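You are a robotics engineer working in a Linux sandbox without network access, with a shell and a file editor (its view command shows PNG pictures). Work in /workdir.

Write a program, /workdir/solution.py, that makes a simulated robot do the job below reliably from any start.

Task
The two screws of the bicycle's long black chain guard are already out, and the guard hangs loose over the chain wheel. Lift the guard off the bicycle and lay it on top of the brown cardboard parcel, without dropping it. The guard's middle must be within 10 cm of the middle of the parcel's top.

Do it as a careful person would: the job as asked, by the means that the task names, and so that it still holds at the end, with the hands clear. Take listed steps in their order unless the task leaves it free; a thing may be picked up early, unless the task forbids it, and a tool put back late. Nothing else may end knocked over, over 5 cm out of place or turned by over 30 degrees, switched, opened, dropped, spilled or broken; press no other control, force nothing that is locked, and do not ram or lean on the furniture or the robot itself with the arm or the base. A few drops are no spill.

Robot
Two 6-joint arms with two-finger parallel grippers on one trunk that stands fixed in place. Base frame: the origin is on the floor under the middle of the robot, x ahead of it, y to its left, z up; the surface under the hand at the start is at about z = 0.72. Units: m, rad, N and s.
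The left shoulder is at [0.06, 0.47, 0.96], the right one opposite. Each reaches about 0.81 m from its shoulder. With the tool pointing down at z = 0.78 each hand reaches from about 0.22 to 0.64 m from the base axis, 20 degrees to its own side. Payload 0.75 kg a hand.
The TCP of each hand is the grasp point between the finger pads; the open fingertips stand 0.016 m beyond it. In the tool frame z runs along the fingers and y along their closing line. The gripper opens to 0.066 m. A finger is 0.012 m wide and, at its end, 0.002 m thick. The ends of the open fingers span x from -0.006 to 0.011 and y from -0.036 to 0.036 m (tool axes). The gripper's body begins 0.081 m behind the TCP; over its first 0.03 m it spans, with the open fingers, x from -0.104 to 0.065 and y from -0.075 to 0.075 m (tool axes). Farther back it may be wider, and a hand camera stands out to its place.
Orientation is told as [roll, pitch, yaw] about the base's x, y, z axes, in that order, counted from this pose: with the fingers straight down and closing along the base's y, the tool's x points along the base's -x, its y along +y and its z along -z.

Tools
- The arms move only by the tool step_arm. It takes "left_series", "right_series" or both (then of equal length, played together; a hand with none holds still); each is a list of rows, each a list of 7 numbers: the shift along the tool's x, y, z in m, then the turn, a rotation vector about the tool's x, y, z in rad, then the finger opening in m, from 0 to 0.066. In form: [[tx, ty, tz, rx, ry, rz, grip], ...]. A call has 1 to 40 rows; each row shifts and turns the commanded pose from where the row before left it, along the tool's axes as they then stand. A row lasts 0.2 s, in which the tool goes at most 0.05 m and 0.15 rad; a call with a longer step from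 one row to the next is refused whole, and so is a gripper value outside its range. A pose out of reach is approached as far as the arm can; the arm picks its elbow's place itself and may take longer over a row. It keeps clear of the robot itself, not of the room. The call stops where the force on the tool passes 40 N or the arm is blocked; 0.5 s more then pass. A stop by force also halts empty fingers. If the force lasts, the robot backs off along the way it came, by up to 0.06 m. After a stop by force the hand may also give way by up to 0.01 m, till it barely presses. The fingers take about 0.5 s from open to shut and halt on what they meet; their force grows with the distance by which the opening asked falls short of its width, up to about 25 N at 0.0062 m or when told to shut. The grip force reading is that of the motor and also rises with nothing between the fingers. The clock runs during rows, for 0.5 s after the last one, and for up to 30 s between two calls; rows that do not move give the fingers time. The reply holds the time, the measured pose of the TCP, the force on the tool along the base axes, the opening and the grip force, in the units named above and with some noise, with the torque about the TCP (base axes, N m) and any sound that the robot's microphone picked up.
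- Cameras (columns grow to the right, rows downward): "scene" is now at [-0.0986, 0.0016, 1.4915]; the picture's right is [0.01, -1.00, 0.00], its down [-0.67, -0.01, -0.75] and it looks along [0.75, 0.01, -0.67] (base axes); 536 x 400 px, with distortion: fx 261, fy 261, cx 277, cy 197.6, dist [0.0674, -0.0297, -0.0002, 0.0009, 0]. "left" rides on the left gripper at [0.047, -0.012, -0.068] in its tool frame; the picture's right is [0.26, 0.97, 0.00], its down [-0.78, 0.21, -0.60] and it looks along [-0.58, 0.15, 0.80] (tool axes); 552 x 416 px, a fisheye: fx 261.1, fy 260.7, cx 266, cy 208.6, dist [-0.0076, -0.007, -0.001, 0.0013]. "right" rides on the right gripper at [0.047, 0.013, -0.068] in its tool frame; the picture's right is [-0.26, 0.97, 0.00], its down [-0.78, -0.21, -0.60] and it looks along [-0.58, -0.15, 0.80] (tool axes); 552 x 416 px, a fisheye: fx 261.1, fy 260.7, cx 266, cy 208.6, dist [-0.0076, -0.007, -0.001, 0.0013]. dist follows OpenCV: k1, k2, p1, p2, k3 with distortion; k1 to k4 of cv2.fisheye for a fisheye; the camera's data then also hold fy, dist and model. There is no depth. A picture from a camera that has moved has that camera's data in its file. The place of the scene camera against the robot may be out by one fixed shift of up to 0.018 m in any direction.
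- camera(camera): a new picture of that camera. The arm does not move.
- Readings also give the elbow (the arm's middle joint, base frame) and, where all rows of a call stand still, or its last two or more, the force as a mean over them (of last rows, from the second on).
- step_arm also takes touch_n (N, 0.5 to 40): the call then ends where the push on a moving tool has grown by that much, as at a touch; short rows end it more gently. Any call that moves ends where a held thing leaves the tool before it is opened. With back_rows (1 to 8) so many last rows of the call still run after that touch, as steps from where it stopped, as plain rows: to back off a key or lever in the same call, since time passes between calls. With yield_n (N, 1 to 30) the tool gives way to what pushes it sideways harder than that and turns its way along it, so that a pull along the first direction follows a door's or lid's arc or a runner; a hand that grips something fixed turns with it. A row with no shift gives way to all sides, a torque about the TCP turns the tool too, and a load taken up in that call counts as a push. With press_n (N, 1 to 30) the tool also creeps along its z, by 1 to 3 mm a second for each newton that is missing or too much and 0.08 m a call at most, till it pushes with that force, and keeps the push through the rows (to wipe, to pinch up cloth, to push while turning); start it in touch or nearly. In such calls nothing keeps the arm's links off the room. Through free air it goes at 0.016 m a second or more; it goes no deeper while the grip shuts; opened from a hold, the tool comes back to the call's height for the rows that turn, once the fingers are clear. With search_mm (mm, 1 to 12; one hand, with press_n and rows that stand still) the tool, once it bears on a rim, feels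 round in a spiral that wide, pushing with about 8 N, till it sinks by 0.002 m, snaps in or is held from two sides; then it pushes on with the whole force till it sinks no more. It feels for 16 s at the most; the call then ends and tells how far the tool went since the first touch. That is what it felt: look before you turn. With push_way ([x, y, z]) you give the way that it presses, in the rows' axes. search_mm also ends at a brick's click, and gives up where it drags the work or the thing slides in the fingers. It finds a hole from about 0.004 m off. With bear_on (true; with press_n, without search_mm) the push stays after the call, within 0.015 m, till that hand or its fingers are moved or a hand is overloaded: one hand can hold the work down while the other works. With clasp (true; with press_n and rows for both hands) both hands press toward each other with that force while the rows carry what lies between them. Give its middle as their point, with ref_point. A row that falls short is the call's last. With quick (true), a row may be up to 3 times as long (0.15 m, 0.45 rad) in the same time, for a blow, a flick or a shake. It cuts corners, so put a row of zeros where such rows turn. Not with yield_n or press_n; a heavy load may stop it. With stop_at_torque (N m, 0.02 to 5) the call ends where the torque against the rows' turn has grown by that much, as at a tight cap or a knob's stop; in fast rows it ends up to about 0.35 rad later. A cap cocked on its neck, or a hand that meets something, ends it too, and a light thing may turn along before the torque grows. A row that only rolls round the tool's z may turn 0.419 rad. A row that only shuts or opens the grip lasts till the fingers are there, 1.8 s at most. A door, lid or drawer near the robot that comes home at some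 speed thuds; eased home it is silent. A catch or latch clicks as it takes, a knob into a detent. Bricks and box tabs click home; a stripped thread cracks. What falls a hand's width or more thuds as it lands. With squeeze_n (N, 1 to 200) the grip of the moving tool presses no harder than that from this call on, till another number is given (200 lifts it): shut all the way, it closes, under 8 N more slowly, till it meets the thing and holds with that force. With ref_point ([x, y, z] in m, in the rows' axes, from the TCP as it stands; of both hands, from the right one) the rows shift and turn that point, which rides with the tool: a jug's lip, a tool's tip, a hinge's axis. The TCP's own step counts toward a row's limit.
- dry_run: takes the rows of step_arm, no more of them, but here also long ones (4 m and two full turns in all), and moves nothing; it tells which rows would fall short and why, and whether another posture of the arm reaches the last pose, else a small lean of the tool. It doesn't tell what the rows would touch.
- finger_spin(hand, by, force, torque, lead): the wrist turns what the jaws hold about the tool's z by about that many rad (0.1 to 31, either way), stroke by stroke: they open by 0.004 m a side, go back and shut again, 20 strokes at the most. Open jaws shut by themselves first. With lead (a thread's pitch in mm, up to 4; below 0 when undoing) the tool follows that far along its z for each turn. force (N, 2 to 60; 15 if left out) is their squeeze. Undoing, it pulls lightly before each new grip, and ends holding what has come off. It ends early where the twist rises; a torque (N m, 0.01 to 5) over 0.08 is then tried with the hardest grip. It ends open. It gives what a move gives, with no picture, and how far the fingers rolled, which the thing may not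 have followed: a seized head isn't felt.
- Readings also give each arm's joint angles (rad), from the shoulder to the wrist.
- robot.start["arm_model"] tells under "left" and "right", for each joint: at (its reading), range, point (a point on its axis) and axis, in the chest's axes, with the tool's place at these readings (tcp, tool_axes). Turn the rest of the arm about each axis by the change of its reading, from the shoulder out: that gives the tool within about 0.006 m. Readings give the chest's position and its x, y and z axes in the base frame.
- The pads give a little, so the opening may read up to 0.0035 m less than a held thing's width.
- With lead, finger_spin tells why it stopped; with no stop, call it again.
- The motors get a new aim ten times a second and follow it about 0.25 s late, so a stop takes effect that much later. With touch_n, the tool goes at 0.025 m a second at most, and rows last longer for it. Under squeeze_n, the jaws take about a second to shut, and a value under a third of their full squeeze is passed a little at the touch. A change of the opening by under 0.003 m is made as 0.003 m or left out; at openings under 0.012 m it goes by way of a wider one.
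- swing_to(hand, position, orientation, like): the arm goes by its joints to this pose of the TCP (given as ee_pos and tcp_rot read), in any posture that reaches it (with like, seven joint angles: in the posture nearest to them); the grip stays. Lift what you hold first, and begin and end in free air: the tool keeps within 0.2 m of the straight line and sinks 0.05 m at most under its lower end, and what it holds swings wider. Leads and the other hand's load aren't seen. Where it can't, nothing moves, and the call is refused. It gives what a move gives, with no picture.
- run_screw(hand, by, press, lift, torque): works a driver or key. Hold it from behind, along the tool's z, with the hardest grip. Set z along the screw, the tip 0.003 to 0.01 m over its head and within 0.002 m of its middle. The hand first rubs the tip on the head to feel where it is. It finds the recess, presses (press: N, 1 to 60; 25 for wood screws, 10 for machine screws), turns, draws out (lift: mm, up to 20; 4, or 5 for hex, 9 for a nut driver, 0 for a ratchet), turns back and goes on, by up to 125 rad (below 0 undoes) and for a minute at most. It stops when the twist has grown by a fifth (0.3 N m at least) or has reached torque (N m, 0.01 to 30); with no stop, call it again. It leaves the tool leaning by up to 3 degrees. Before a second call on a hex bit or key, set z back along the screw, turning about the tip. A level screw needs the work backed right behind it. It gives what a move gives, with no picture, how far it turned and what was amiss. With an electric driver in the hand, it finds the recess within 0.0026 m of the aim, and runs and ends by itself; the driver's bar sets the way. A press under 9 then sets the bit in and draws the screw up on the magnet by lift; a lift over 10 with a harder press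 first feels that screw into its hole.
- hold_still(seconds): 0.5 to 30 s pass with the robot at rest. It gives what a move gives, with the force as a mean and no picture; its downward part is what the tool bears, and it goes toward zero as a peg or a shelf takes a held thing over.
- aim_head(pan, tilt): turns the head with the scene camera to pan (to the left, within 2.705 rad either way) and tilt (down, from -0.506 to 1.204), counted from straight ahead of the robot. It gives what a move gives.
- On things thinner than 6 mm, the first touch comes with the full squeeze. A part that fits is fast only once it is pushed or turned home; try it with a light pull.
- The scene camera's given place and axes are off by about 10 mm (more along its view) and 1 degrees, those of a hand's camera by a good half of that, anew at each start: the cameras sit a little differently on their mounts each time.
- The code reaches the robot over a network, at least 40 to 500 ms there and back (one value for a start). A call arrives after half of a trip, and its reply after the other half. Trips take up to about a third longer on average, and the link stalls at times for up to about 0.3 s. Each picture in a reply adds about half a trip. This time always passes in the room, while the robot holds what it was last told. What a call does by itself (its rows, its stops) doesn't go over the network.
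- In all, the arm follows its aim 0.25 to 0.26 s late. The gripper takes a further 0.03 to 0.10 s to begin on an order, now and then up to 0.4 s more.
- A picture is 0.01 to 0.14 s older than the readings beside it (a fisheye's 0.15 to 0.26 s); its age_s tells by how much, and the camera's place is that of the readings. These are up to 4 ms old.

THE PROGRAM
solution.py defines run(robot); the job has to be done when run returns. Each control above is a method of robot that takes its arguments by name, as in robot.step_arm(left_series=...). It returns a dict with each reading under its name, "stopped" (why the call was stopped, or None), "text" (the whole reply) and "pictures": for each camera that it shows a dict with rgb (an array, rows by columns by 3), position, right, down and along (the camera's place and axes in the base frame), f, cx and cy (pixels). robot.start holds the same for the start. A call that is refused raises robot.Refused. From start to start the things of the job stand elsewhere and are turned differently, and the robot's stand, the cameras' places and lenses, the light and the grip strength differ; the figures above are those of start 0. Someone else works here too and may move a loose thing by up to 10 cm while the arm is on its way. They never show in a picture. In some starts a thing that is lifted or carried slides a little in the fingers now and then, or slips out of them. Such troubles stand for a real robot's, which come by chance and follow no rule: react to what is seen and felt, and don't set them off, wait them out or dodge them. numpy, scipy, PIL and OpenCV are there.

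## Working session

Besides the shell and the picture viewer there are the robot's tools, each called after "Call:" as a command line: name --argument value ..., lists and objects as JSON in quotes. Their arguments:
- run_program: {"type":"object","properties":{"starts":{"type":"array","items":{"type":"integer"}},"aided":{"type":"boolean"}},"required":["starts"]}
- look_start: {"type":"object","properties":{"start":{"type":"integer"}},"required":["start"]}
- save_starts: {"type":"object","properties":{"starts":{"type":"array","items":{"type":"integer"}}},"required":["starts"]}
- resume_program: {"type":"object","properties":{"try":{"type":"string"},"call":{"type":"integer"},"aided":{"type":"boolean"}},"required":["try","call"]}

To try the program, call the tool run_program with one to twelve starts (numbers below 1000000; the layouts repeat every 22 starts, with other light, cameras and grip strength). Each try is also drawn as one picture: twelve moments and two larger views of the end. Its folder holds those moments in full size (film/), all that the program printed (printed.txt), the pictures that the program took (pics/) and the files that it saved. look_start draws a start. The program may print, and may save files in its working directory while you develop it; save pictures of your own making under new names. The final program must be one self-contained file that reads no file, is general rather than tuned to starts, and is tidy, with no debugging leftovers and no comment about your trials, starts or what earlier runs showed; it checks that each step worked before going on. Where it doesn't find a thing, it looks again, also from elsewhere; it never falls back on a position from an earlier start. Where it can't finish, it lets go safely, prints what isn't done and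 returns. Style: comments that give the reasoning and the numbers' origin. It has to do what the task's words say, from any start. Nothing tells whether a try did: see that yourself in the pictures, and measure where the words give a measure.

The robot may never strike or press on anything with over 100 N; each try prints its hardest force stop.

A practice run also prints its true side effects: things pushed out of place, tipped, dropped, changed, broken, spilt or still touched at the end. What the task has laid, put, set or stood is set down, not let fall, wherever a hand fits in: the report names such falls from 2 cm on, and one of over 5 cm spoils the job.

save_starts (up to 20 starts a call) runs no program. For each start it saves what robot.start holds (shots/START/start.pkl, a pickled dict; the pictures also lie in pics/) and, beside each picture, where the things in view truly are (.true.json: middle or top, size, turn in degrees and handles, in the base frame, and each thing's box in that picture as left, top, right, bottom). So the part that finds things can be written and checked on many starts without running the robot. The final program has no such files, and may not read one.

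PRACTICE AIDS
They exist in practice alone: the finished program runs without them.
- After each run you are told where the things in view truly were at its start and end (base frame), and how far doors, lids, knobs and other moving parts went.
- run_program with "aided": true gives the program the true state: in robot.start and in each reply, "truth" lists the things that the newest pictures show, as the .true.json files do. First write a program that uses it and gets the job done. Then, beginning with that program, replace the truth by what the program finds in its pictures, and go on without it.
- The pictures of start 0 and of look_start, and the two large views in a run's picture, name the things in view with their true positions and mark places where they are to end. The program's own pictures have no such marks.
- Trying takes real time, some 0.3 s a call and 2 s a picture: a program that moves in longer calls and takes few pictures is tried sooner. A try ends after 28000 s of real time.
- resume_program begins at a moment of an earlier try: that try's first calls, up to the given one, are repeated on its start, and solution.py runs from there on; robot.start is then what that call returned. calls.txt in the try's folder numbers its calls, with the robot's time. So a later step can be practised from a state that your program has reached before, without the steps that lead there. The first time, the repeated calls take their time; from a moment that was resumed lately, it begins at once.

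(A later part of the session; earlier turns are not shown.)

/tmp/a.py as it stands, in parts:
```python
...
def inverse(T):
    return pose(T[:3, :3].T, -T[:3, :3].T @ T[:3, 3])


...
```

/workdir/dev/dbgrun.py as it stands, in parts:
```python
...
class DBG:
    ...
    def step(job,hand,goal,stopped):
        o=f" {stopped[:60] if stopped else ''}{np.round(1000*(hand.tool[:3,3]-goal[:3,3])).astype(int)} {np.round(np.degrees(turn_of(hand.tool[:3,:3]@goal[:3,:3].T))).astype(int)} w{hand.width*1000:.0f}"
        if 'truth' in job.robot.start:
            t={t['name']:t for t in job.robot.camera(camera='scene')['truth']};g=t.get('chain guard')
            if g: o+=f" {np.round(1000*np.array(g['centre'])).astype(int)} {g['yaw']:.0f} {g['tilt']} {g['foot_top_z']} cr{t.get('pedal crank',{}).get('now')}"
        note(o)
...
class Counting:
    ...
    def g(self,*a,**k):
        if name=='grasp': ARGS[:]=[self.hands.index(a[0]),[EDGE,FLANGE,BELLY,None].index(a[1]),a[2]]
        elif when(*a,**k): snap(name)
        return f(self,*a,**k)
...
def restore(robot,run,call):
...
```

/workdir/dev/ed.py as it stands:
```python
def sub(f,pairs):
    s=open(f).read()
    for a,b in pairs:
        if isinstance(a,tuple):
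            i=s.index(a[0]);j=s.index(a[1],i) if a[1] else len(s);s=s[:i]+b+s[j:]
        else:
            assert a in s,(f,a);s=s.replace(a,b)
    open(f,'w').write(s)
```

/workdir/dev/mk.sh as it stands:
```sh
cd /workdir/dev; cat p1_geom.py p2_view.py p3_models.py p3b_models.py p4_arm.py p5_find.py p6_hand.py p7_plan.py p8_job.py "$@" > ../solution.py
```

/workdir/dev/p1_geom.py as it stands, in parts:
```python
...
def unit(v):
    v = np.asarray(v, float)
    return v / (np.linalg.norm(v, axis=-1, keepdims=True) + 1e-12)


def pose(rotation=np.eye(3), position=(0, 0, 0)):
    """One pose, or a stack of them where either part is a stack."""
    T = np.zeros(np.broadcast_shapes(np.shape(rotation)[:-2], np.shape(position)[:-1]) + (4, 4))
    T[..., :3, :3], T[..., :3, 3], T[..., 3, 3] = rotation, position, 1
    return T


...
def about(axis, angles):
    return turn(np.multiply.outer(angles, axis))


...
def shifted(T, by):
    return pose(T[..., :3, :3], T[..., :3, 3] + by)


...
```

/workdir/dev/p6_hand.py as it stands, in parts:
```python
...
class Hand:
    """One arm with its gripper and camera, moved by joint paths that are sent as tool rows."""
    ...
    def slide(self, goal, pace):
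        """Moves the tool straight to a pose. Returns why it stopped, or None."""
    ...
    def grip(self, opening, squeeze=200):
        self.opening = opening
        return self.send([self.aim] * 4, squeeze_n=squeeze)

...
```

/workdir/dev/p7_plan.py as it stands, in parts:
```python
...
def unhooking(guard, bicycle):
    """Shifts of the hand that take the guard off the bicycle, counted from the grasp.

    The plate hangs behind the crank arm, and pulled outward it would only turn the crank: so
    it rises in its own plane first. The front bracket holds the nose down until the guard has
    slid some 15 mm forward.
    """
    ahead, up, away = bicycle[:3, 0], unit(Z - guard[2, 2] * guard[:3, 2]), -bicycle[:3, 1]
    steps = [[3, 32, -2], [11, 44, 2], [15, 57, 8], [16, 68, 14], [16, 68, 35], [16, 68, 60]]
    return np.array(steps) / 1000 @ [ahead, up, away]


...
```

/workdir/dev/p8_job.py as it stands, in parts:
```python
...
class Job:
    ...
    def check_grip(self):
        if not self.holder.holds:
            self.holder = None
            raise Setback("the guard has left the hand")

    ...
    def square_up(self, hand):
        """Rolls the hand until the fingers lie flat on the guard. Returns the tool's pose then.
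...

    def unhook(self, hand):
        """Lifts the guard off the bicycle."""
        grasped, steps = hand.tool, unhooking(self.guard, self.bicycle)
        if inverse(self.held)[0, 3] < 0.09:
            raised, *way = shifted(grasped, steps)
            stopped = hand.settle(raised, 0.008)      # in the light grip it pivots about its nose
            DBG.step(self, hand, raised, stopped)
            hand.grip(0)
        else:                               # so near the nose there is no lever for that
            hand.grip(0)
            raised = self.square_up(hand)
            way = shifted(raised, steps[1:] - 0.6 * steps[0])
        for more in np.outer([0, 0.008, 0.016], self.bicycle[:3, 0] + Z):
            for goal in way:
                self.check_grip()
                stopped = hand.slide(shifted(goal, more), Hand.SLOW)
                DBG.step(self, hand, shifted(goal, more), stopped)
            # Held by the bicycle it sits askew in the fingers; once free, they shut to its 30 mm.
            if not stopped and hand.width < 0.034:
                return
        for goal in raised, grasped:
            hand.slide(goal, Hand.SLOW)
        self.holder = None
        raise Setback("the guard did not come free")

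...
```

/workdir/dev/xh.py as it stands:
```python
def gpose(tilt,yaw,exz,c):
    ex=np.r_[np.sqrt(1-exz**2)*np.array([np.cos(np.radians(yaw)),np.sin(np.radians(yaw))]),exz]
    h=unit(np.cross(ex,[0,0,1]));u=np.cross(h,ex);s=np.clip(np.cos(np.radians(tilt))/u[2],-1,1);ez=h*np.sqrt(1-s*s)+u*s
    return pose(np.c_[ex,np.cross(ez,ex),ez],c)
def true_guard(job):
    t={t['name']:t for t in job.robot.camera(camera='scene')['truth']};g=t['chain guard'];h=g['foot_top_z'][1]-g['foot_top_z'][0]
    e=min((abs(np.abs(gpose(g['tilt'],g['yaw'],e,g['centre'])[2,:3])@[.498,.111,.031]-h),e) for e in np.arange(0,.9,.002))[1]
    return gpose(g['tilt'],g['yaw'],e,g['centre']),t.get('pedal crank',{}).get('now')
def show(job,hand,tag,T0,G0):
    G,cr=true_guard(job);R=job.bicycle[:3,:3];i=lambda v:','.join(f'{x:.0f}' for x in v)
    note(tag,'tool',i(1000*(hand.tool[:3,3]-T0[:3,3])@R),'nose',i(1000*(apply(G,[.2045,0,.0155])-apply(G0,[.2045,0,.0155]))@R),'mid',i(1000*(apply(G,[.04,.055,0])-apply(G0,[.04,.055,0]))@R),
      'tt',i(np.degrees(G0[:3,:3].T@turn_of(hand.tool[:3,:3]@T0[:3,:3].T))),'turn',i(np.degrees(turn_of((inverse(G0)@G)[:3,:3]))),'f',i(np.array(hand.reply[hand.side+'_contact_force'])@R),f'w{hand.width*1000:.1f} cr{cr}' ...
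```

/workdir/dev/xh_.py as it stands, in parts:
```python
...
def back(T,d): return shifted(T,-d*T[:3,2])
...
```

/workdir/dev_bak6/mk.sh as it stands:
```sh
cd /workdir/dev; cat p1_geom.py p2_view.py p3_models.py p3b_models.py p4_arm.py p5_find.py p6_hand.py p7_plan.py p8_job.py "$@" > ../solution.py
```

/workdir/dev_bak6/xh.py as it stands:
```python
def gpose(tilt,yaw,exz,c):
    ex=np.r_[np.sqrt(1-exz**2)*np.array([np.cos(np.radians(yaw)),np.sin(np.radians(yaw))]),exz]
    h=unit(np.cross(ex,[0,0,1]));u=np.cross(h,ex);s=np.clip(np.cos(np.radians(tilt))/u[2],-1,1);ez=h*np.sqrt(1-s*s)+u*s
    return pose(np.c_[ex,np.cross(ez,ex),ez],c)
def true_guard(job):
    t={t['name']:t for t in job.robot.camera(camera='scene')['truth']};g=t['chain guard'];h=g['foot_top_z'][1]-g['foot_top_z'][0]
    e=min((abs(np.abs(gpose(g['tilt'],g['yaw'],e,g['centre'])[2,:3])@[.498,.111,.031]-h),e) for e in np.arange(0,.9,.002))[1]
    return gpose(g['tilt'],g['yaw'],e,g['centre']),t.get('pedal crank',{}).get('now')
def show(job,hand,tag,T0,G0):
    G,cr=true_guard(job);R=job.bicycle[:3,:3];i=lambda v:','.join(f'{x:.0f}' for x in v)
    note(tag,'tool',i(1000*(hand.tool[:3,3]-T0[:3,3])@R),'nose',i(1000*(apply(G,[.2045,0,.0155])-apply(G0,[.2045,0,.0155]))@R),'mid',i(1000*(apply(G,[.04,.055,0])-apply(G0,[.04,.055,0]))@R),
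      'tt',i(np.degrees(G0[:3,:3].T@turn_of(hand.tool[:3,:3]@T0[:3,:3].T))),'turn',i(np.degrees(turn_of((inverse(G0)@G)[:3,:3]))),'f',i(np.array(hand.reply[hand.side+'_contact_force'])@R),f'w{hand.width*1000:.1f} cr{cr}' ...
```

```bash
cd /workdir/runs; cat $(ls -d [01]* | tail -1)/dbg.txt | cut -c1-135
```

```text
#1 grip
grip15 tool 2,-0,-2 nose -0,1,0 mid -0,1,0 tt -1,1,1 turn 0,-0,-0 f -6,-12,3 w46.0 cr-1.4
  ! t41 n8 row 6  F e34 p[ 689  192 1073] q[0.28, 0.62, 1.0, 0.9, 0.62, -1.73] f[9 1 7]
  ! t43 n14 row 8  F e22 p[ 688  193 1074] q[0.28, 0.62, 0.98, 0.85, 0.64, -1.68] f[-7  2  1]
0 [3, 32, -11] tool -1,-1,1 nose -0,1,0 mid -0,1,0 tt -3,1,-1 turn 0,-0,-0 f -2,-7,1 w43.7 cr-2.0
  ! t46 n8 row 7  F e16 p[ 687  189 1080] q[0.29, 0.63, 0.95, 0.82, 0.66, -1.66] f[-8  4  1]
  ! t48 n12 row 10 F e22 p[ 686  186 1082] q[0.3, 0.63, 0.94, 0.8, 0.67, -1.64] f[-12   6  -1]
0 [3, 32, -11] tool 5,-3,9 nose 0,1,-0 mid 0,1,-0 tt -3,0,-1 turn -0,-0,-0 f -6,-12,-1 w41.0 cr-2.2
  ! t51 n7 row 6  F e20 p[ 686  186 1083] q[0.3, 0.63, 0.92, 0.77, 0.68, -1.6] f[-1  4  2]
  ! t54 n12 row 12 F e35 p[ 686  182 1089] q[0.3, 0.63, 0.91, 0.76, 0.68, -1.58] f[-17   7  -2]
  ! t57 n10 row 10 F e31 p[ 685  181 1091] q[0.31, 0.63, 0.91, 0.76, 0.68, -1.59] f[-17   7  -2]
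0 [14, 36, -9] tool 10,-4,18 nose 4,1,2 mid 3,0,7 tt -3,1,-1 turn 1,-1,-2 f -7,-17,-2 w41.0 cr-2.4
grip200 tool 10,-4,18 nose 4,1,1 mid 3,-1,7 tt -3,1,-1 turn 2,-1,-2 f -7,-18,-4 w40.2 cr-2.4
0 [16, 50, -6] tool 11,-4,19 nose 4,2,3 mid 4,0,9 tt -3,1,-2 turn 2,-1,-2 f -8,-3,-7 w40.2 cr-2.4
  ! t65 n12 row 12 F e78 p[ 683  180 1092] q[0.32, 0.62, 0.92, 0.73, 0.67, -1.55] f[-19   7  -4]
0 [16, 62, 2] tool 12,-9,23 nose 6,-1,1 mid 5,-5,11 tt -3,1,-2 turn 7,-2,-3 f -2,16,-9 w37.8 cr-2.4
  ! t73 n13 row 6  F e87 p[ 676  179 1097] q[0.32, 0.59, 0.96, 0.73, 0.66, -1.57] f[-16   7  -4]
  ! t77 n22 row 20 F e56 p[ 671  181 1096] q[0.32, 0.56, 1.0, 0.72, 0.64, -1.59] f[-14   6  -4]
0 [16, 68, 14] tool 12,-20,24 nose 6,-9,-1 mid 5,-16,10 tt -2,-0,-3 turn 17,-6,-3 f 0,12,-15 w33.9 cr-9.9
  ! t84 n14 row 4  F e95 p[ 667  179 1098] q[0.33, 0.55, 1.01, 0.73, 0.64, -1.61] f[-8  3 -2]
  ! t89 n24 row 17 F e58 p[ 658  181 1096] q[0.34, 0.51, 1.09, 0.74, 0.61, -1.65] f[-8  3 -5]
  ! t93 n23 row 18 F e55 p[ 652  181 1096] q[0.34, 0.48, 1.13, 0.76, 0.59, -1.68] f[1 0 0]
  ! t98 n21 row 20 F e52 p[ 648  180 1099] q[0.34, 0.47, 1.14, 0.75, 0.59, -1.66] f[ 0 -1  1]
0 [16, 68, 35] tool 12,-41,26 nose 6,-17,-5 mid 6,-35,8 tt -1,-2,-4 turn 31,-7,-4 f 1,0,1 w31.6 cr-25.9
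0 [16, 68, 60] tool 18,-74,49 nose 8,-45,49 mid 13,-70,27 tt -2,1,-1 turn 31,1,5 f 7,24,-0 w30.0 cr-38.9
```

```bash
cd /workdir/dev; cat > x12.py <<'EOF'
def run(robot):
    import os,re
    k=int(re.findall(r'start(\d+)',os.getcwd())[-1]);RUN,CALL=CASES[k]
    job,(hand,fam,num)=restore(robot,RUN,CALL);T0=hand.tool;G0,_=true_guard(job);B=job.bicycle;g=job.guard
    ahead,up,away=B[:3,0],unit(Z-g[2,2]*g[:3,2]),-B[:3,1];sq=None
    for n,r,*s in STEPS:
        if n!=sq:
            hand.grip(0,n)
            if sq is None: T0=hand.tool
            sq=n
        T=pose(about(g[:3,0],np.radians(r))@T0[:3,:3],T0[:3,3]+np.array(s)/1000@[ahead,up,away])
        for extra in (0,.012,.024,.036):
            st=hand.slide(shifted(T,extra*Z),Hand.SLOW);show(job,hand,f'{s}+{1000*extra:.0f}',T0,G0)
            if hand.tool[2,3]>T[2,3]-.008 or not hand.holds: break
        if not hand.holds: return
CASES={619:('097_start619',20),614:('097_start614',22),600:('096_start600',17),603:('096_start603',20)}
EOF
cat > xs.py <<'EOF'
STEPS=[(15,0,3,32,-1),(15,0,12,42,2),(200,0,15,57,8),(200,0,16,68,14),(200,0,16,68,60)]
EOF
sh mk.sh dbgrun.py xh.py x12.py xs.py
```

```text
(no output)
```

Call:
resume_program --try "runs/097_start619" --call 20 --aided true

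```text
start 619: the program ran to its end; ended at 73 s after 23 calls; force stops 2, the hardest at 40 N; side effects: chain guard is still touched; picture: runs/099_start619/film.png
truly, at the start (base frame, m): chain guard middle [0.705, 0.223, 1.022], turned -92.0 degrees; parcel middle [0.534, -0.097, 0.795], turned 102.0 degrees; stand catch middle [0.68, 0.631, 1.092], turned to -0.0 degrees (shut 0.0, open 90.0); rear guard bracket middle [0.699, 0.337, 1.11], turned to 0.0 degrees (shut 0.0, open 0.0); front wheel middle [0.722, -0.521, 1.063], turned to -0.6 degrees (shut 0.0, open 360.0); rear sprocket middle [0.715, 0.597, 1.112], turned to -2.3 degrees (shut 0.0, open 360.0); right pedal middle [0.612, 0.232, 0.942], turned to 0.0 degrees (shut 0.0, open 360.0)
truly, at the end (base frame, m): chain guard middle [0.661, 0.203, 1.08], turned -97.0 degrees; parcel middle [0.534, -0.097, 0.795], turned 102.0 degrees; pedal crank middle [0.749, 0.097, 1.058], turned to -1.6 degrees (shut 0.0, open 360.0); rear brake stirrup middle [0.759, 0.242, 1.053], slid to -0.0 (shut 0.0, open 0.004); right pedal middle [0.612, 0.23, 0.94], turned to 0.0 degrees (shut 0.0, open 360.0); front guard bracket middle [0.708, 0.0, 1.087], turned to 0.0 degrees (shut 0.0, open 0.0); long brake rod middle [0.739, -0.085, 1.269], slid to -0.0 (shut -0.001, open 0.005); bicycle middle [0.762, 0.324, 1.34], turned -90.0 degrees; left pedal middle [0.911, -0.036, 1.176], turned to 0.0 degrees (shut 0.0, open 360.0); rear sprocket middle [0.715, 0.597, 1.112], turned to -4.0 degrees (shut 0.0, open 360.0); front wheel middle [0.721, -0.521, 1.062], turned to -0.6 degrees (shut 0.0, open 360.0); rear wheel middle [0.762, 0.597, 1.112], turned to 0.0 degrees (shut 0.0, open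 360.0)
truly, parts that move: stand catch turns from 0 (shut) to 90 (open) degrees: -0 at the start, -0 to -0 on the way, -0 at the end; rear guard bracket turns from 0 (shut) to 0 (open) degrees: 0 at the start, 0 to 0 on the way, -0 at the end; front wheel turns from 0 (shut) to 360 (open) degrees: -0.6 at the start, -0.6 to -0.6 on the way, -0.6 at the end; rear sprocket turns from 0 (shut) to 360 (open) degrees: -2.3 at the start, -4 to -2.3 on the way, -4 at the end; right pedal turns from 0 (shut) to 360 (open) degrees: 0 at the start, 0 to 0 on the way, 0 at the end; rear brake stirrup slides from 0 (shut) to 4 (open) mm: -0 at the start, -0 to -0 on the way, -0 at the end; pedal crank turns from 0 (shut) to 360 (open) degrees: -1 at the start, -1.7 to -1 on the way, -1.6 at the end; left pedal turns from 0 (shut) to 360 (open) degrees: 0 at the start, 0 to 0 on the way, 0 at the end
```

```bash
cd /workdir/runs; cat $(ls -d [01]* | tail -1)/dbg.txt | sed 's/ p\[.*q/ q/' | cut -c1-135
```

```text
#1 grip
[3, 32, -1]+0 tool 1,-3,6 nose 0,1,-0 mid 0,1,-0 tt -2,1,-1 turn -0,-0,-0 f -2,4,-12 w42.1 cr-1.6
  ! t45 n9  e63 q[0.3, 0.6, 0.94, 0.81, 0.66, -1.63] f[  9  -2 -12]
[3, 32, -1]+12 tool 10,-9,27 nose 8,0,3 mid 7,-3,16 tt -2,-0,-0 turn 4,-1,-4 f 2,9,-12 w39.4 cr-1.7
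  ! t47 n5 row 5  F e69 q[0.31, 0.59, 0.96, 0.81, 0.64, -1.64] f[-18   5  -4]
[12, 42, 2]+0 tool 11,-9,27 nose 7,-2,3 mid 7,-4,15 tt -1,1,-0 turn 4,-2,-4 f -2,2,-6 w39.0 cr-1.7
[12, 42, 2]+12 tool 15,-12,33 nose 12,-4,10 mid 11,-7,20 tt -2,0,-1 turn 6,-2,-3 f -7,-13,-19 w38.2 cr-1.7
  ! t56 n6 row 6  F e61 q[0.32, 0.58, 0.96, 0.77, 0.65, -1.59] f[-22   7  -6]
[15, 57, 8]+0 tool 15,-17,33 nose 12,-10,9 mid 11,-12,19 tt -1,0,-1 turn 10,-4,-2 f 5,23,1 w36.3 cr-1.7
[15, 57, 8]+12 tool 22,-21,44 nose 19,-12,15 mid 18,-17,29 tt -2,-1,-1 turn 13,-5,-4 f 2,5,-16 w35.1 cr-1.7
[15, 57, 8]+24 tool 15,-24,93 nose 5,-2,108 mid 14,-18,71 tt 1,1,2 turn 30,2,11 f 2,3,-12 w30.8 cr-1.7
[16, 68, 14]+0 tool 17,-29,72 nose 9,-7,82 mid 16,-23,49 tt 1,-0,0 turn 30,1,9 f 9,32,3 w30.8 cr-1.6
[16, 68, 60]+0 tool 17,-77,68 nose 9,-54,78 mid 16,-70,45 tt 1,-0,0 turn 30,1,9 f 8,25,1 w30.8 cr-1.6
```

```bash
cd /workdir/dev; cat > /tmp/e.py <<'EOF'
from ed import sub
sub('p7_plan.py',[('[[3, 32, -2], [11, 44, 2], [15, 57, 8], [16, 68, 14], [16, 68, 35], [16, 68, 60]]','[[3, 32, -1], [14, 42, 2], [19, 55, 8], [19, 68, 14], [19, 68, 35], [19, 68, 60]]'),('slid some 15 mm forward','slid some 18 mm forward')])
sub('p8_job.py',[(('    def unhook(self, hand):','            # Held by the bicycle it sits'),'''    def heave(self, hand, goal):
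        """Raises the guard to a pose, aiming higher while friction holds it back.

        The soft arm follows sideways more readily than upward: if it went on outward too early,
        it would drag the guard against the crank and turn that.
        """
        for extra in (0, 0.012, 0.024):
            self.check_grip()
            stopped = hand.slide(shifted(goal, extra * Z), Hand.SLOW)
            DBG.step(self, hand, goal, stopped)
            if hand.tool[2, 3] > goal[2, 3] - 0.009:
                break
        return stopped

    def unhook(self, hand):
        """Lifts the guard off the bicycle."""
        grasped, steps = hand.tool, unhooking(self.guard, self.bicycle)
        if inverse(self.held)[0, 3] < 0.09:
            raised, slid, *way = shifted(grasped, steps)
            for goal in raised, slid:       # in the light grip it pivots about its nose
                self.heave(hand, goal)
            hand.grip(0)
        else:                               # so near the nose there is no lever for that
            hand.grip(0)
            raised = self.square_up(hand)
            way = shifted(raised, steps[1:] - 0.6 * steps[0])
        for more in np.outer([0, 0.008], self.bicycle[:3, 0] + Z):
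            for goal in way:
                stopped = self.heave(hand, shifted(goal, more))
''')])
EOF
OMP_NUM_THREADS=1 PYTHONPATH=. python3 /tmp/e.py; sh mk.sh dbgrun.py; cat > u.sh <<'EOF'
r=$1; shift; for s in "$@"; do echo "== $s $(grep -m1 pick /workdir/runs/${r}_start$s/dbg.txt | cut -c1-16) $(sed -n '/^shut/,/lay$/p' /workdir/runs/${r}_start$s/dbg.txt | sed '/lay$/q' | sed -E 's/^  ! t[0-9]+ n[0-9]+ +e.*//; s/^  ! .* F .*/F/; s/^  ! .*/B/; s/^ (stopped[^[]*)?\[([^]]*)\].*(w[0-9]+).*/[\2]\3/; s/  */ /g' | tr '\n' ' ' | sed 's/  */ /g')"; done
EOF
```

```text
(no output)
```

Call:
run_program --starts '[614,600,625,641,636,137]'

```text
start 614: the program ran to its end; ended at 150 s after 77 calls; force stops 1, the hardest at 40 N; side effects: none; picture: runs/100_start614/film.png
truly, at the start (base frame, m): chain guard middle [0.705, 0.223, 1.022], turned -92.0 degrees; parcel middle [0.552, -0.071, 0.795], turned -156.0 degrees; stand catch middle [0.68, 0.631, 1.092], turned to -0.0 degrees (shut 0.0, open 90.0); rear guard bracket middle [0.699, 0.337, 1.11], turned to 0.0 degrees (shut 0.0, open 0.0); rear sprocket middle [0.715, 0.597, 1.112], turned to -2.3 degrees (shut 0.0, open 360.0); front wheel middle [0.722, -0.521, 1.063], turned to -0.6 degrees (shut 0.0, open 360.0); right pedal middle [0.612, 0.232, 0.942], turned to 0.0 degrees (shut 0.0, open 360.0)
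truly, at the end (base frame, m): chain guard middle [0.564, -0.07, 0.885], turned 152.0 degrees; parcel middle [0.552, -0.071, 0.795], turned -156.0 degrees; stand catch middle [0.68, 0.631, 1.092], turned to -0.0 degrees (shut 0.0, open 90.0); rear guard bracket middle [0.7, 0.338, 1.11], turned to -0.0 degrees (shut 0.0, open 0.0); front wheel middle [0.722, -0.521, 1.062], turned to -0.6 degrees (shut 0.0, open 360.0); rear sprocket middle [0.715, 0.597, 1.112], turned to -4.0 degrees (shut 0.0, open 360.0)
truly, parts that move: stand catch turns from 0 (shut) to 90 (open) degrees: -0 at the start, -0 to -0 on the way, -0 at the end; rear guard bracket turns from 0 (shut) to 0 (open) degrees: 0 at the start, 0 to 0 on the way, -0 at the end; rear sprocket turns from 0 (shut) to 360 (open) degrees: -2.3 at the start, -4 to -2.3 on the way, -4 at the end; front wheel turns from 0 (shut) to 360 (open) degrees: -0.6 at the start, -0.6 to -0.6 on the way, -0.6 at the end; right pedal turns from 0 (shut) to 360 (open) degrees: 0 at the start, 0 to 0 on the way, 0 at the end; rear brake stirrup slides from 0 (shut) to 4 (open) mm: -0 at the start, -0 to -0 on the way, -0 at the end; rear wheel turns from 0 (shut) to 360 (open) degrees: 0 at the start, 0 to 0 on the way, 0 at the end; pedal crank turns from 0 (shut) to 360 (open) degrees: -1 at the start, -1.7 to -1 on the way, -1.7 at the end
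The guard lies on the parcel.

start 600: the program ran to its end; ended at 112 s after 49 calls; force stops 0; side effects: none; picture: runs/100_start600/film.png
truly, at the start (base frame, m): chain guard middle [0.655, 0.273, 1.022], turned -92.0 degrees; parcel middle [0.466, -0.122, 0.795], turned -155.0 degrees; rear guard bracket middle [0.649, 0.387, 1.11], turned to 0.0 degrees (shut 0.0, open 0.0); front wheel middle [0.672, -0.471, 1.063], turned to -0.6 degrees (shut 0.0, open 360.0); right pedal middle [0.562, 0.282, 0.942], turned to 0.0 degrees (shut 0.0, open 360.0); stand catch middle [0.63, 0.681, 1.092], turned to -0.0 degrees (shut 0.0, open 90.0); rear sprocket middle [0.665, 0.647, 1.112], turned to -2.3 degrees (shut 0.0, open 360.0); flat screwdriver middle [0.456, -0.524, 0.731], turned -30.0 degrees; rear wheel middle [0.712, 0.647, 1.112], turned to 0.0 degrees (shut 0.0, open 360.0)
truly, at the end (base frame, m): chain guard middle [0.486, -0.124, 0.885], turned -142.0 degrees; parcel middle [0.466, -0.122, 0.795], turned -155.0 degrees; rear guard bracket middle [0.649, 0.387, 1.11], turned to -0.0 degrees (shut 0.0, open 0.0); front wheel middle [0.672, -0.471, 1.062], turned to -0.6 degrees (shut 0.0, open 360.0); right pedal middle [0.562, 0.281, 0.941], turned to 0.0 degrees (shut 0.0, open 360.0); flat screwdriver middle [0.456, -0.524, 0.731], turned -30.0 degrees
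truly, parts that move: rear guard bracket turns from 0 (shut) to 0 (open) degrees: 0 at the start, 0 to 0 on the way, -0 at the end; front wheel turns from 0 (shut) to 360 (open) degrees: -0.6 at the start, -0.6 to -0.6 on the way, -0.6 at the end; right pedal turns from 0 (shut) to 360 (open) degrees: 0 at the start, 0 to 0 on the way, 0 at the end; stand catch turns from 0 (shut) to 90 (open) degrees: -0 at the start, -0 to -0 on the way, -0 at the end; rear sprocket turns from 0 (shut) to 360 (open) degrees: -2.3 at the start, -3.8 to -2.3 on the way, -3.8 at the end; rear wheel turns from 0 (shut) to 360 (open) degrees: 0 at the start, 0 to 0 on the way, 0 at the end; rear brake stirrup slides from 0 (shut) to 4 (open) mm: -0 at the start, -0 to -0 on the way, -0 at the end; pedal crank turns from 0 (shut) to 360 (open) degrees: -1 at the start, -1.6 to -1 on the way, -1.6 at the end
The guard lies on the parcel.

start 625: the program ran to its end; ended at 143 s after 73 calls; force stops 0; side effects: none; picture: runs/100_start625/film.png
truly, at the start (base frame, m): chain guard middle [0.705, 0.223, 1.022], turned -92.0 degrees; parcel middle [0.556, -0.077, 0.795], turned -148.0 degrees; stand catch middle [0.68, 0.631, 1.092], turned to -0.0 degrees (shut 0.0, open 90.0); rear guard bracket middle [0.699, 0.337, 1.11], turned to 0.0 degrees (shut 0.0, open 0.0); front wheel middle [0.722, -0.521, 1.063], turned to -0.6 degrees (shut 0.0, open 360.0); rear sprocket middle [0.715, 0.597, 1.112], turned to -2.3 degrees (shut 0.0, open 360.0); right pedal middle [0.612, 0.232, 0.942], turned to 0.0 degrees (shut 0.0, open 360.0)
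truly, at the end (base frame, m): chain guard middle [0.723, 0.182, 0.934], turned -119.0 degrees; parcel middle [0.556, -0.077, 0.795], turned -148.0 degrees; stand catch middle [0.68, 0.631, 1.092], turned to -0.0 degrees (shut 0.0, open 90.0); rear guard bracket middle [0.699, 0.337, 1.11], turned to -0.0 degrees (shut 0.0, open 0.0); front wheel middle [0.722, -0.521, 1.062], turned to -0.6 degrees (shut 0.0, open 360.0); rear sprocket middle [0.715, 0.597, 1.112], turned to -6.0 degrees (shut 0.0, open 360.0)
truly, parts that move: stand catch turns from 0 (shut) to 90 (open) degrees: -0 at the start, -0 to -0 on the way, -0 at the end; rear guard bracket turns from 0 (shut) to 0 (open) degrees: 0 at the start, 0 to 0 on the way, -0 at the end; front wheel turns from 0 (shut) to 360 (open) degrees: -0.6 at the start, -0.6 to -0.6 on the way, -0.6 at the end; rear sprocket turns from 0 (shut) to 360 (open) degrees: -2.3 at the start, -6 to -2.3 on the way, -6 at the end; right pedal turns from 0 (shut) to 360 (open) degrees: 0 at the start, 0 to 0.1 on the way, 0.1 at the end; rear brake stirrup slides from 0 (shut) to 4 (open) mm: -0 at the start, -0 to -0 on the way, -0 at the end; rear wheel turns from 0 (shut) to 360 (open) degrees: 0 at the start, 0 to 0 on the way, 0 at the end; pedal crank turns from 0 (shut) to 360 (open) degrees: -1 at the start, -2.5 to -1 on the way, -2.5 at the end
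Setback: the guard has left the hand
Setback: no hand can get at the guard
Setback: no hand can get at the guard
Setback: no hand can get at the guard
Setback: no hand can get at the guard
Setback: no hand can get at the guard
Not done: the guard was not seen lying on the parcel.

start 641: the program ran to its end; ended at 146 s after 73 calls; force stops 2, the hardest at 40 N; side effects: none; picture: runs/100_start641/film.png
truly, at the start (base frame, m): chain guard middle [0.705, 0.223, 1.022], turned -92.0 degrees; parcel middle [0.534, -0.097, 0.795], turned 102.0 degrees; stand catch middle [0.68, 0.631, 1.092], turned to -0.0 degrees (shut 0.0, open 90.0); rear guard bracket middle [0.699, 0.337, 1.11], turned to 0.0 degrees (shut 0.0, open 0.0); front wheel middle [0.722, -0.521, 1.063], turned to -0.6 degrees (shut 0.0, open 360.0); rear sprocket middle [0.715, 0.597, 1.112], turned to -2.3 degrees (shut 0.0, open 360.0); right pedal middle [0.612, 0.232, 0.942], turned to 0.0 degrees (shut 0.0, open 360.0)
truly, at the end (base frame, m): chain guard middle [0.555, -0.085, 0.885], turned 145.0 degrees; parcel middle [0.534, -0.097, 0.795], turned 102.0 degrees; stand catch middle [0.68, 0.631, 1.092], turned to -0.0 degrees (shut 0.0, open 90.0); rear guard bracket middle [0.7, 0.337, 1.11], turned to -0.0 degrees (shut 0.0, open 0.0); rear sprocket middle [0.715, 0.597, 1.113], turned to -3.6 degrees (shut 0.0, open 360.0); front wheel middle [0.722, -0.521, 1.063], turned to -0.6 degrees (shut 0.0, open 360.0)
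truly, parts that move: stand catch turns from 0 (shut) to 90 (open) degrees: -0 at the start, -0 to -0 on the way, -0 at the end; rear guard bracket turns from 0 (shut) to 0 (open) degrees: 0 at the start, 0 to 0 on the way, -0 at the end; front wheel turns from 0 (shut) to 360 (open) degrees: -0.6 at the start, -0.6 to -0.6 on the way, -0.6 at the end; rear sprocket turns from 0 (shut) to 360 (open) degrees: -2.3 at the start, -3.6 to -2.3 on the way, -3.6 at the end; right pedal turns from 0 (shut) to 360 (open) degrees: 0 at the start, 0 to 0 on the way, 0 at the end; rear brake stirrup slides from 0 (shut) to 4 (open) mm: -0 at the start, -0 to -0 on the way, -0 at the end; rear wheel turns from 0 (shut) to 360 (open) degrees: 0 at the start, 0 to 0 on the way, 0 at the end; pedal crank turns from 0 (shut) to 360 (open) degrees: -1 at the start, -1.5 to -1 on the way, -1.5 at the end
The guard lies on the parcel.

start 636: the program ran to its end; ended at 164 s after 77 calls; force stops 1, the hardest at 40 N; side effects: none; picture: runs/100_start636/film.png
truly, at the start (base frame, m): chain guard middle [0.705, 0.223, 1.022], turned -92.0 degrees; parcel middle [0.552, -0.071, 0.795], turned -156.0 degrees; stand catch middle [0.68, 0.631, 1.092], turned to -0.0 degrees (shut 0.0, open 90.0); rear guard bracket middle [0.699, 0.337, 1.11], turned to 0.0 degrees (shut 0.0, open 0.0); rear sprocket middle [0.715, 0.597, 1.112], turned to -2.3 degrees (shut 0.0, open 360.0); front wheel middle [0.722, -0.521, 1.063], turned to -0.6 degrees (shut 0.0, open 360.0); right pedal middle [0.612, 0.232, 0.942], turned to 0.0 degrees (shut 0.0, open 360.0)
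truly, at the end (base frame, m): chain guard middle [0.556, -0.057, 0.885], turned 169.0 degrees; parcel middle [0.552, -0.071, 0.795], turned -156.0 degrees; stand catch middle [0.68, 0.631, 1.092], turned to -0.0 degrees (shut 0.0, open 90.0); rear guard bracket middle [0.699, 0.337, 1.11], turned to -0.0 degrees (shut 0.0, open 0.0); front wheel middle [0.722, -0.521, 1.062], turned to -0.6 degrees (shut 0.0, open 360.0); rear sprocket middle [0.715, 0.597, 1.112], turned to -5.1 degrees (shut 0.0, open 360.0)
truly, parts that move: stand catch turns from 0 (shut) to 90 (open) degrees: -0 at the start, -0 to -0 on the way, -0 at the end; rear guard bracket turns from 0 (shut) to 0 (open) degrees: 0 at the start, 0 to 0 on the way, -0 at the end; rear sprocket turns from 0 (shut) to 360 (open) degrees: -2.3 at the start, -5.1 to -2.3 on the way, -5.1 at the end; front wheel turns from 0 (shut) to 360 (open) degrees: -0.6 at the start, -0.6 to -0.6 on the way, -0.6 at the end; right pedal turns from 0 (shut) to 360 (open) degrees: 0 at the start, 0 to 0 on the way, 0 at the end; rear brake stirrup slides from 0 (shut) to 4 (open) mm: -0 at the start, -0 to -0 on the way, -0 at the end; pedal crank turns from 0 (shut) to 360 (open) degrees: -1 at the start, -2.1 to -1 on the way, -2.1 at the end; rear wheel turns from 0 (shut) to 360 (open) degrees: 0 at the start, 0 to 0 on the way, 0 at the end
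The guard lies on the parcel.

start 137: the program ran to its end; ended at 127 s after 64 calls; force stops 3, the hardest at 40 N; side effects: none; picture: runs/100_start137/film.png
truly, at the start (base frame, m): chain guard middle [0.657, -0.129, 1.022], turned -137.0 degrees; parcel middle [0.402, -0.173, 0.795], turned -128.0 degrees; long brake rod middle [0.462, -0.371, 1.269], slid to -0.0 (shut -0.001, open 0.005); front brake stirrup middle [0.276, -0.556, 1.407], slid to -0.0 (shut 0.0, open 0.004); front wheel middle [0.142, -0.667, 1.063], turned to -0.6 degrees (shut 0.0, open 360.0); upper bell crank middle [0.364, -0.47, 1.423], turned to -0.0 degrees (shut -3.0, open 15.0); left pedal middle [0.618, -0.459, 1.174], turned to 0.0 degrees (shut 0.0, open 360.0); pedal crank middle [0.598, -0.249, 1.058], turned to -1.0 degrees (shut 0.0, open 360.0); handlebar middle [0.37, -0.516, 1.536], turned to -41.6 degrees (shut -62.0, open 62.0); upper brake rod middle [0.383, -0.467, 1.595], slid to -0.0 (shut -0.001, open 0.005)
truly, at the end (base frame, m): chain guard middle [0.43, -0.164, 0.885], turned -98.0 degrees; parcel middle [0.402, -0.173, 0.795], turned -129.0 degrees; long brake rod middle [0.462, -0.37, 1.269], slid to -0.0 (shut -0.001, open 0.005); front guard bracket middle [0.5, -0.288, 1.087], turned to 0.0 degrees (shut 0.0, open 0.0); lower bell crank middle [0.545, -0.285, 1.101], turned to -0.0 degrees (shut -1.0, open 5.0); front brake stirrup middle [0.276, -0.556, 1.406], slid to -0.0 (shut 0.0, open 0.004); front wheel middle [0.142, -0.666, 1.062], turned to -0.6 degrees (shut 0.0, open 360.0); pedal crank middle [0.598, -0.249, 1.058], turned to -16.1 degrees (shut 0.0, open 360.0); left pedal middle [0.642, -0.434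, 1.205], turned to 0.0 degrees (shut 0.0, open 360.0); handlebar middle [0.369, -0.516, 1.536], turned to -41.8 degrees (shut -62.0, open 62.0)
truly, parts that move: long brake rod slides from -1 (shut) to 5 (open) mm: -0 at the start, -0 to -0 on the way, -0 at the end; front brake stirrup slides from 0 (shut) to 4 (open) mm: -0 at the start, -0 to -0 on the way, -0 at the end; front wheel turns from 0 (shut) to 360 (open) degrees: -0.6 at the start, -0.6 to -0.6 on the way, -0.6 at the end; upper bell crank turns from -3 (shut) to 15 (open) degrees: -0 at the start, -0 to -0 on the way, -0 at the end; left pedal turns from 0 (shut) to 360 (open) degrees: 0 at the start, 0 to 0 on the way, 0 at the end; pedal crank turns from 0 (shut) to 360 (open) degrees: -1 at the start, -16.1 to -1 on the way, -16.1 at the end; handlebar turns from -62 (shut) to 62 (open) degrees: -41.6 at the start, -41.8 to -41.6 on the way, -41.8 at the end; upper brake rod slides from -1 (shut) to 5 (open) mm: -0 at the start, -0 to -0 on the way, -0 at the end
The guard lies on the parcel.
```

```bash
cd /workdir/dev; sh u.sh 100 614 600 625 641 636 137
```

```text
== 614 pick left E 73 [ shut 0.0446 [ 4 3 -24]w41 [-4 -9 3]w37 [ 2 2 -7]w38 F [ 8 6 -19]w36 [-3 -7 7]w31 [ 0 -2 1]w31 [0 1 2]w31 [ 0 -1 2]w31 #32 lay 
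== 600 pick left E 44 [ shut 0.0412 [ 3 5 -23]w37 [-2 -6 0]w36 [ 3 4 -10]w36 [-4 -2 34]w32 [ 0 0 10]w31 [ 0 -1 -2]w31 [-1 -1 1]w31 [-1 0 1]w31 #27 lay 
== 625 pick left E 73 [ shut 0.0456 [ 2 3 -22]w41 [-2 -6 -4]w39 [ 5 4 -13]w40 B [-8 -2 52]w0 SETBACK the guard has left the hand [5] survey [502 -23 808] [570 -92] s1.23 z0.83 cr221 SETBACK no hand can get at the guard [6] survey [533 -6 811] [570 -84] s1.21 z0.88 cr218 SETBACK no hand can get at the guard [7] survey [539 -5 807] [570 -84] s1.19 z0.88 cr218 SETBACK no hand can get at the guard [8] survey [538 -6 808] [570 -84] s1.19 z0.88 cr218 SETBACK no hand can get at the guard [9] survey [533 -7 811] [570 -84] s1.18 z0.89 cr218 SETBACK no hand can get at the guard 
== 641 pick left E 70 [ shut 0.0439 [ 1 4 -19]w39 F F [-7 -9 5]w36 [ 0 3 -6]w37 [ 8 7 -17]w36 [ -3 -10 10]w31 [-1 -2 0]w31 [1 2 2]w31 [-1 -1 1]w31 #31 lay 
== 636 pick left E 74 [ shut 0.0459 [ 5 4 -26]w43 [ 2 -2 -9]w40 F [ -2 -10 6]w33 [ 1 2 -4]w33 [ 3 5 -4]w32 [2 2 0]w32 [-1 0 2]w32 [0 1 2]w32 #34 lay 
== 137 pick right E 104 shut 0.0429 [2 0 3]w37 [3 0 4]w35 [2 0 5]w33 [ 2 -1 5]w32 F F [ 16 2 -17]w31 [ 6 1 -7]w31 [-2 1 4]w31 [-3 -1 1]w31 [-1 0 -4]w31 [0 0 2]w31 #39 lay 
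```

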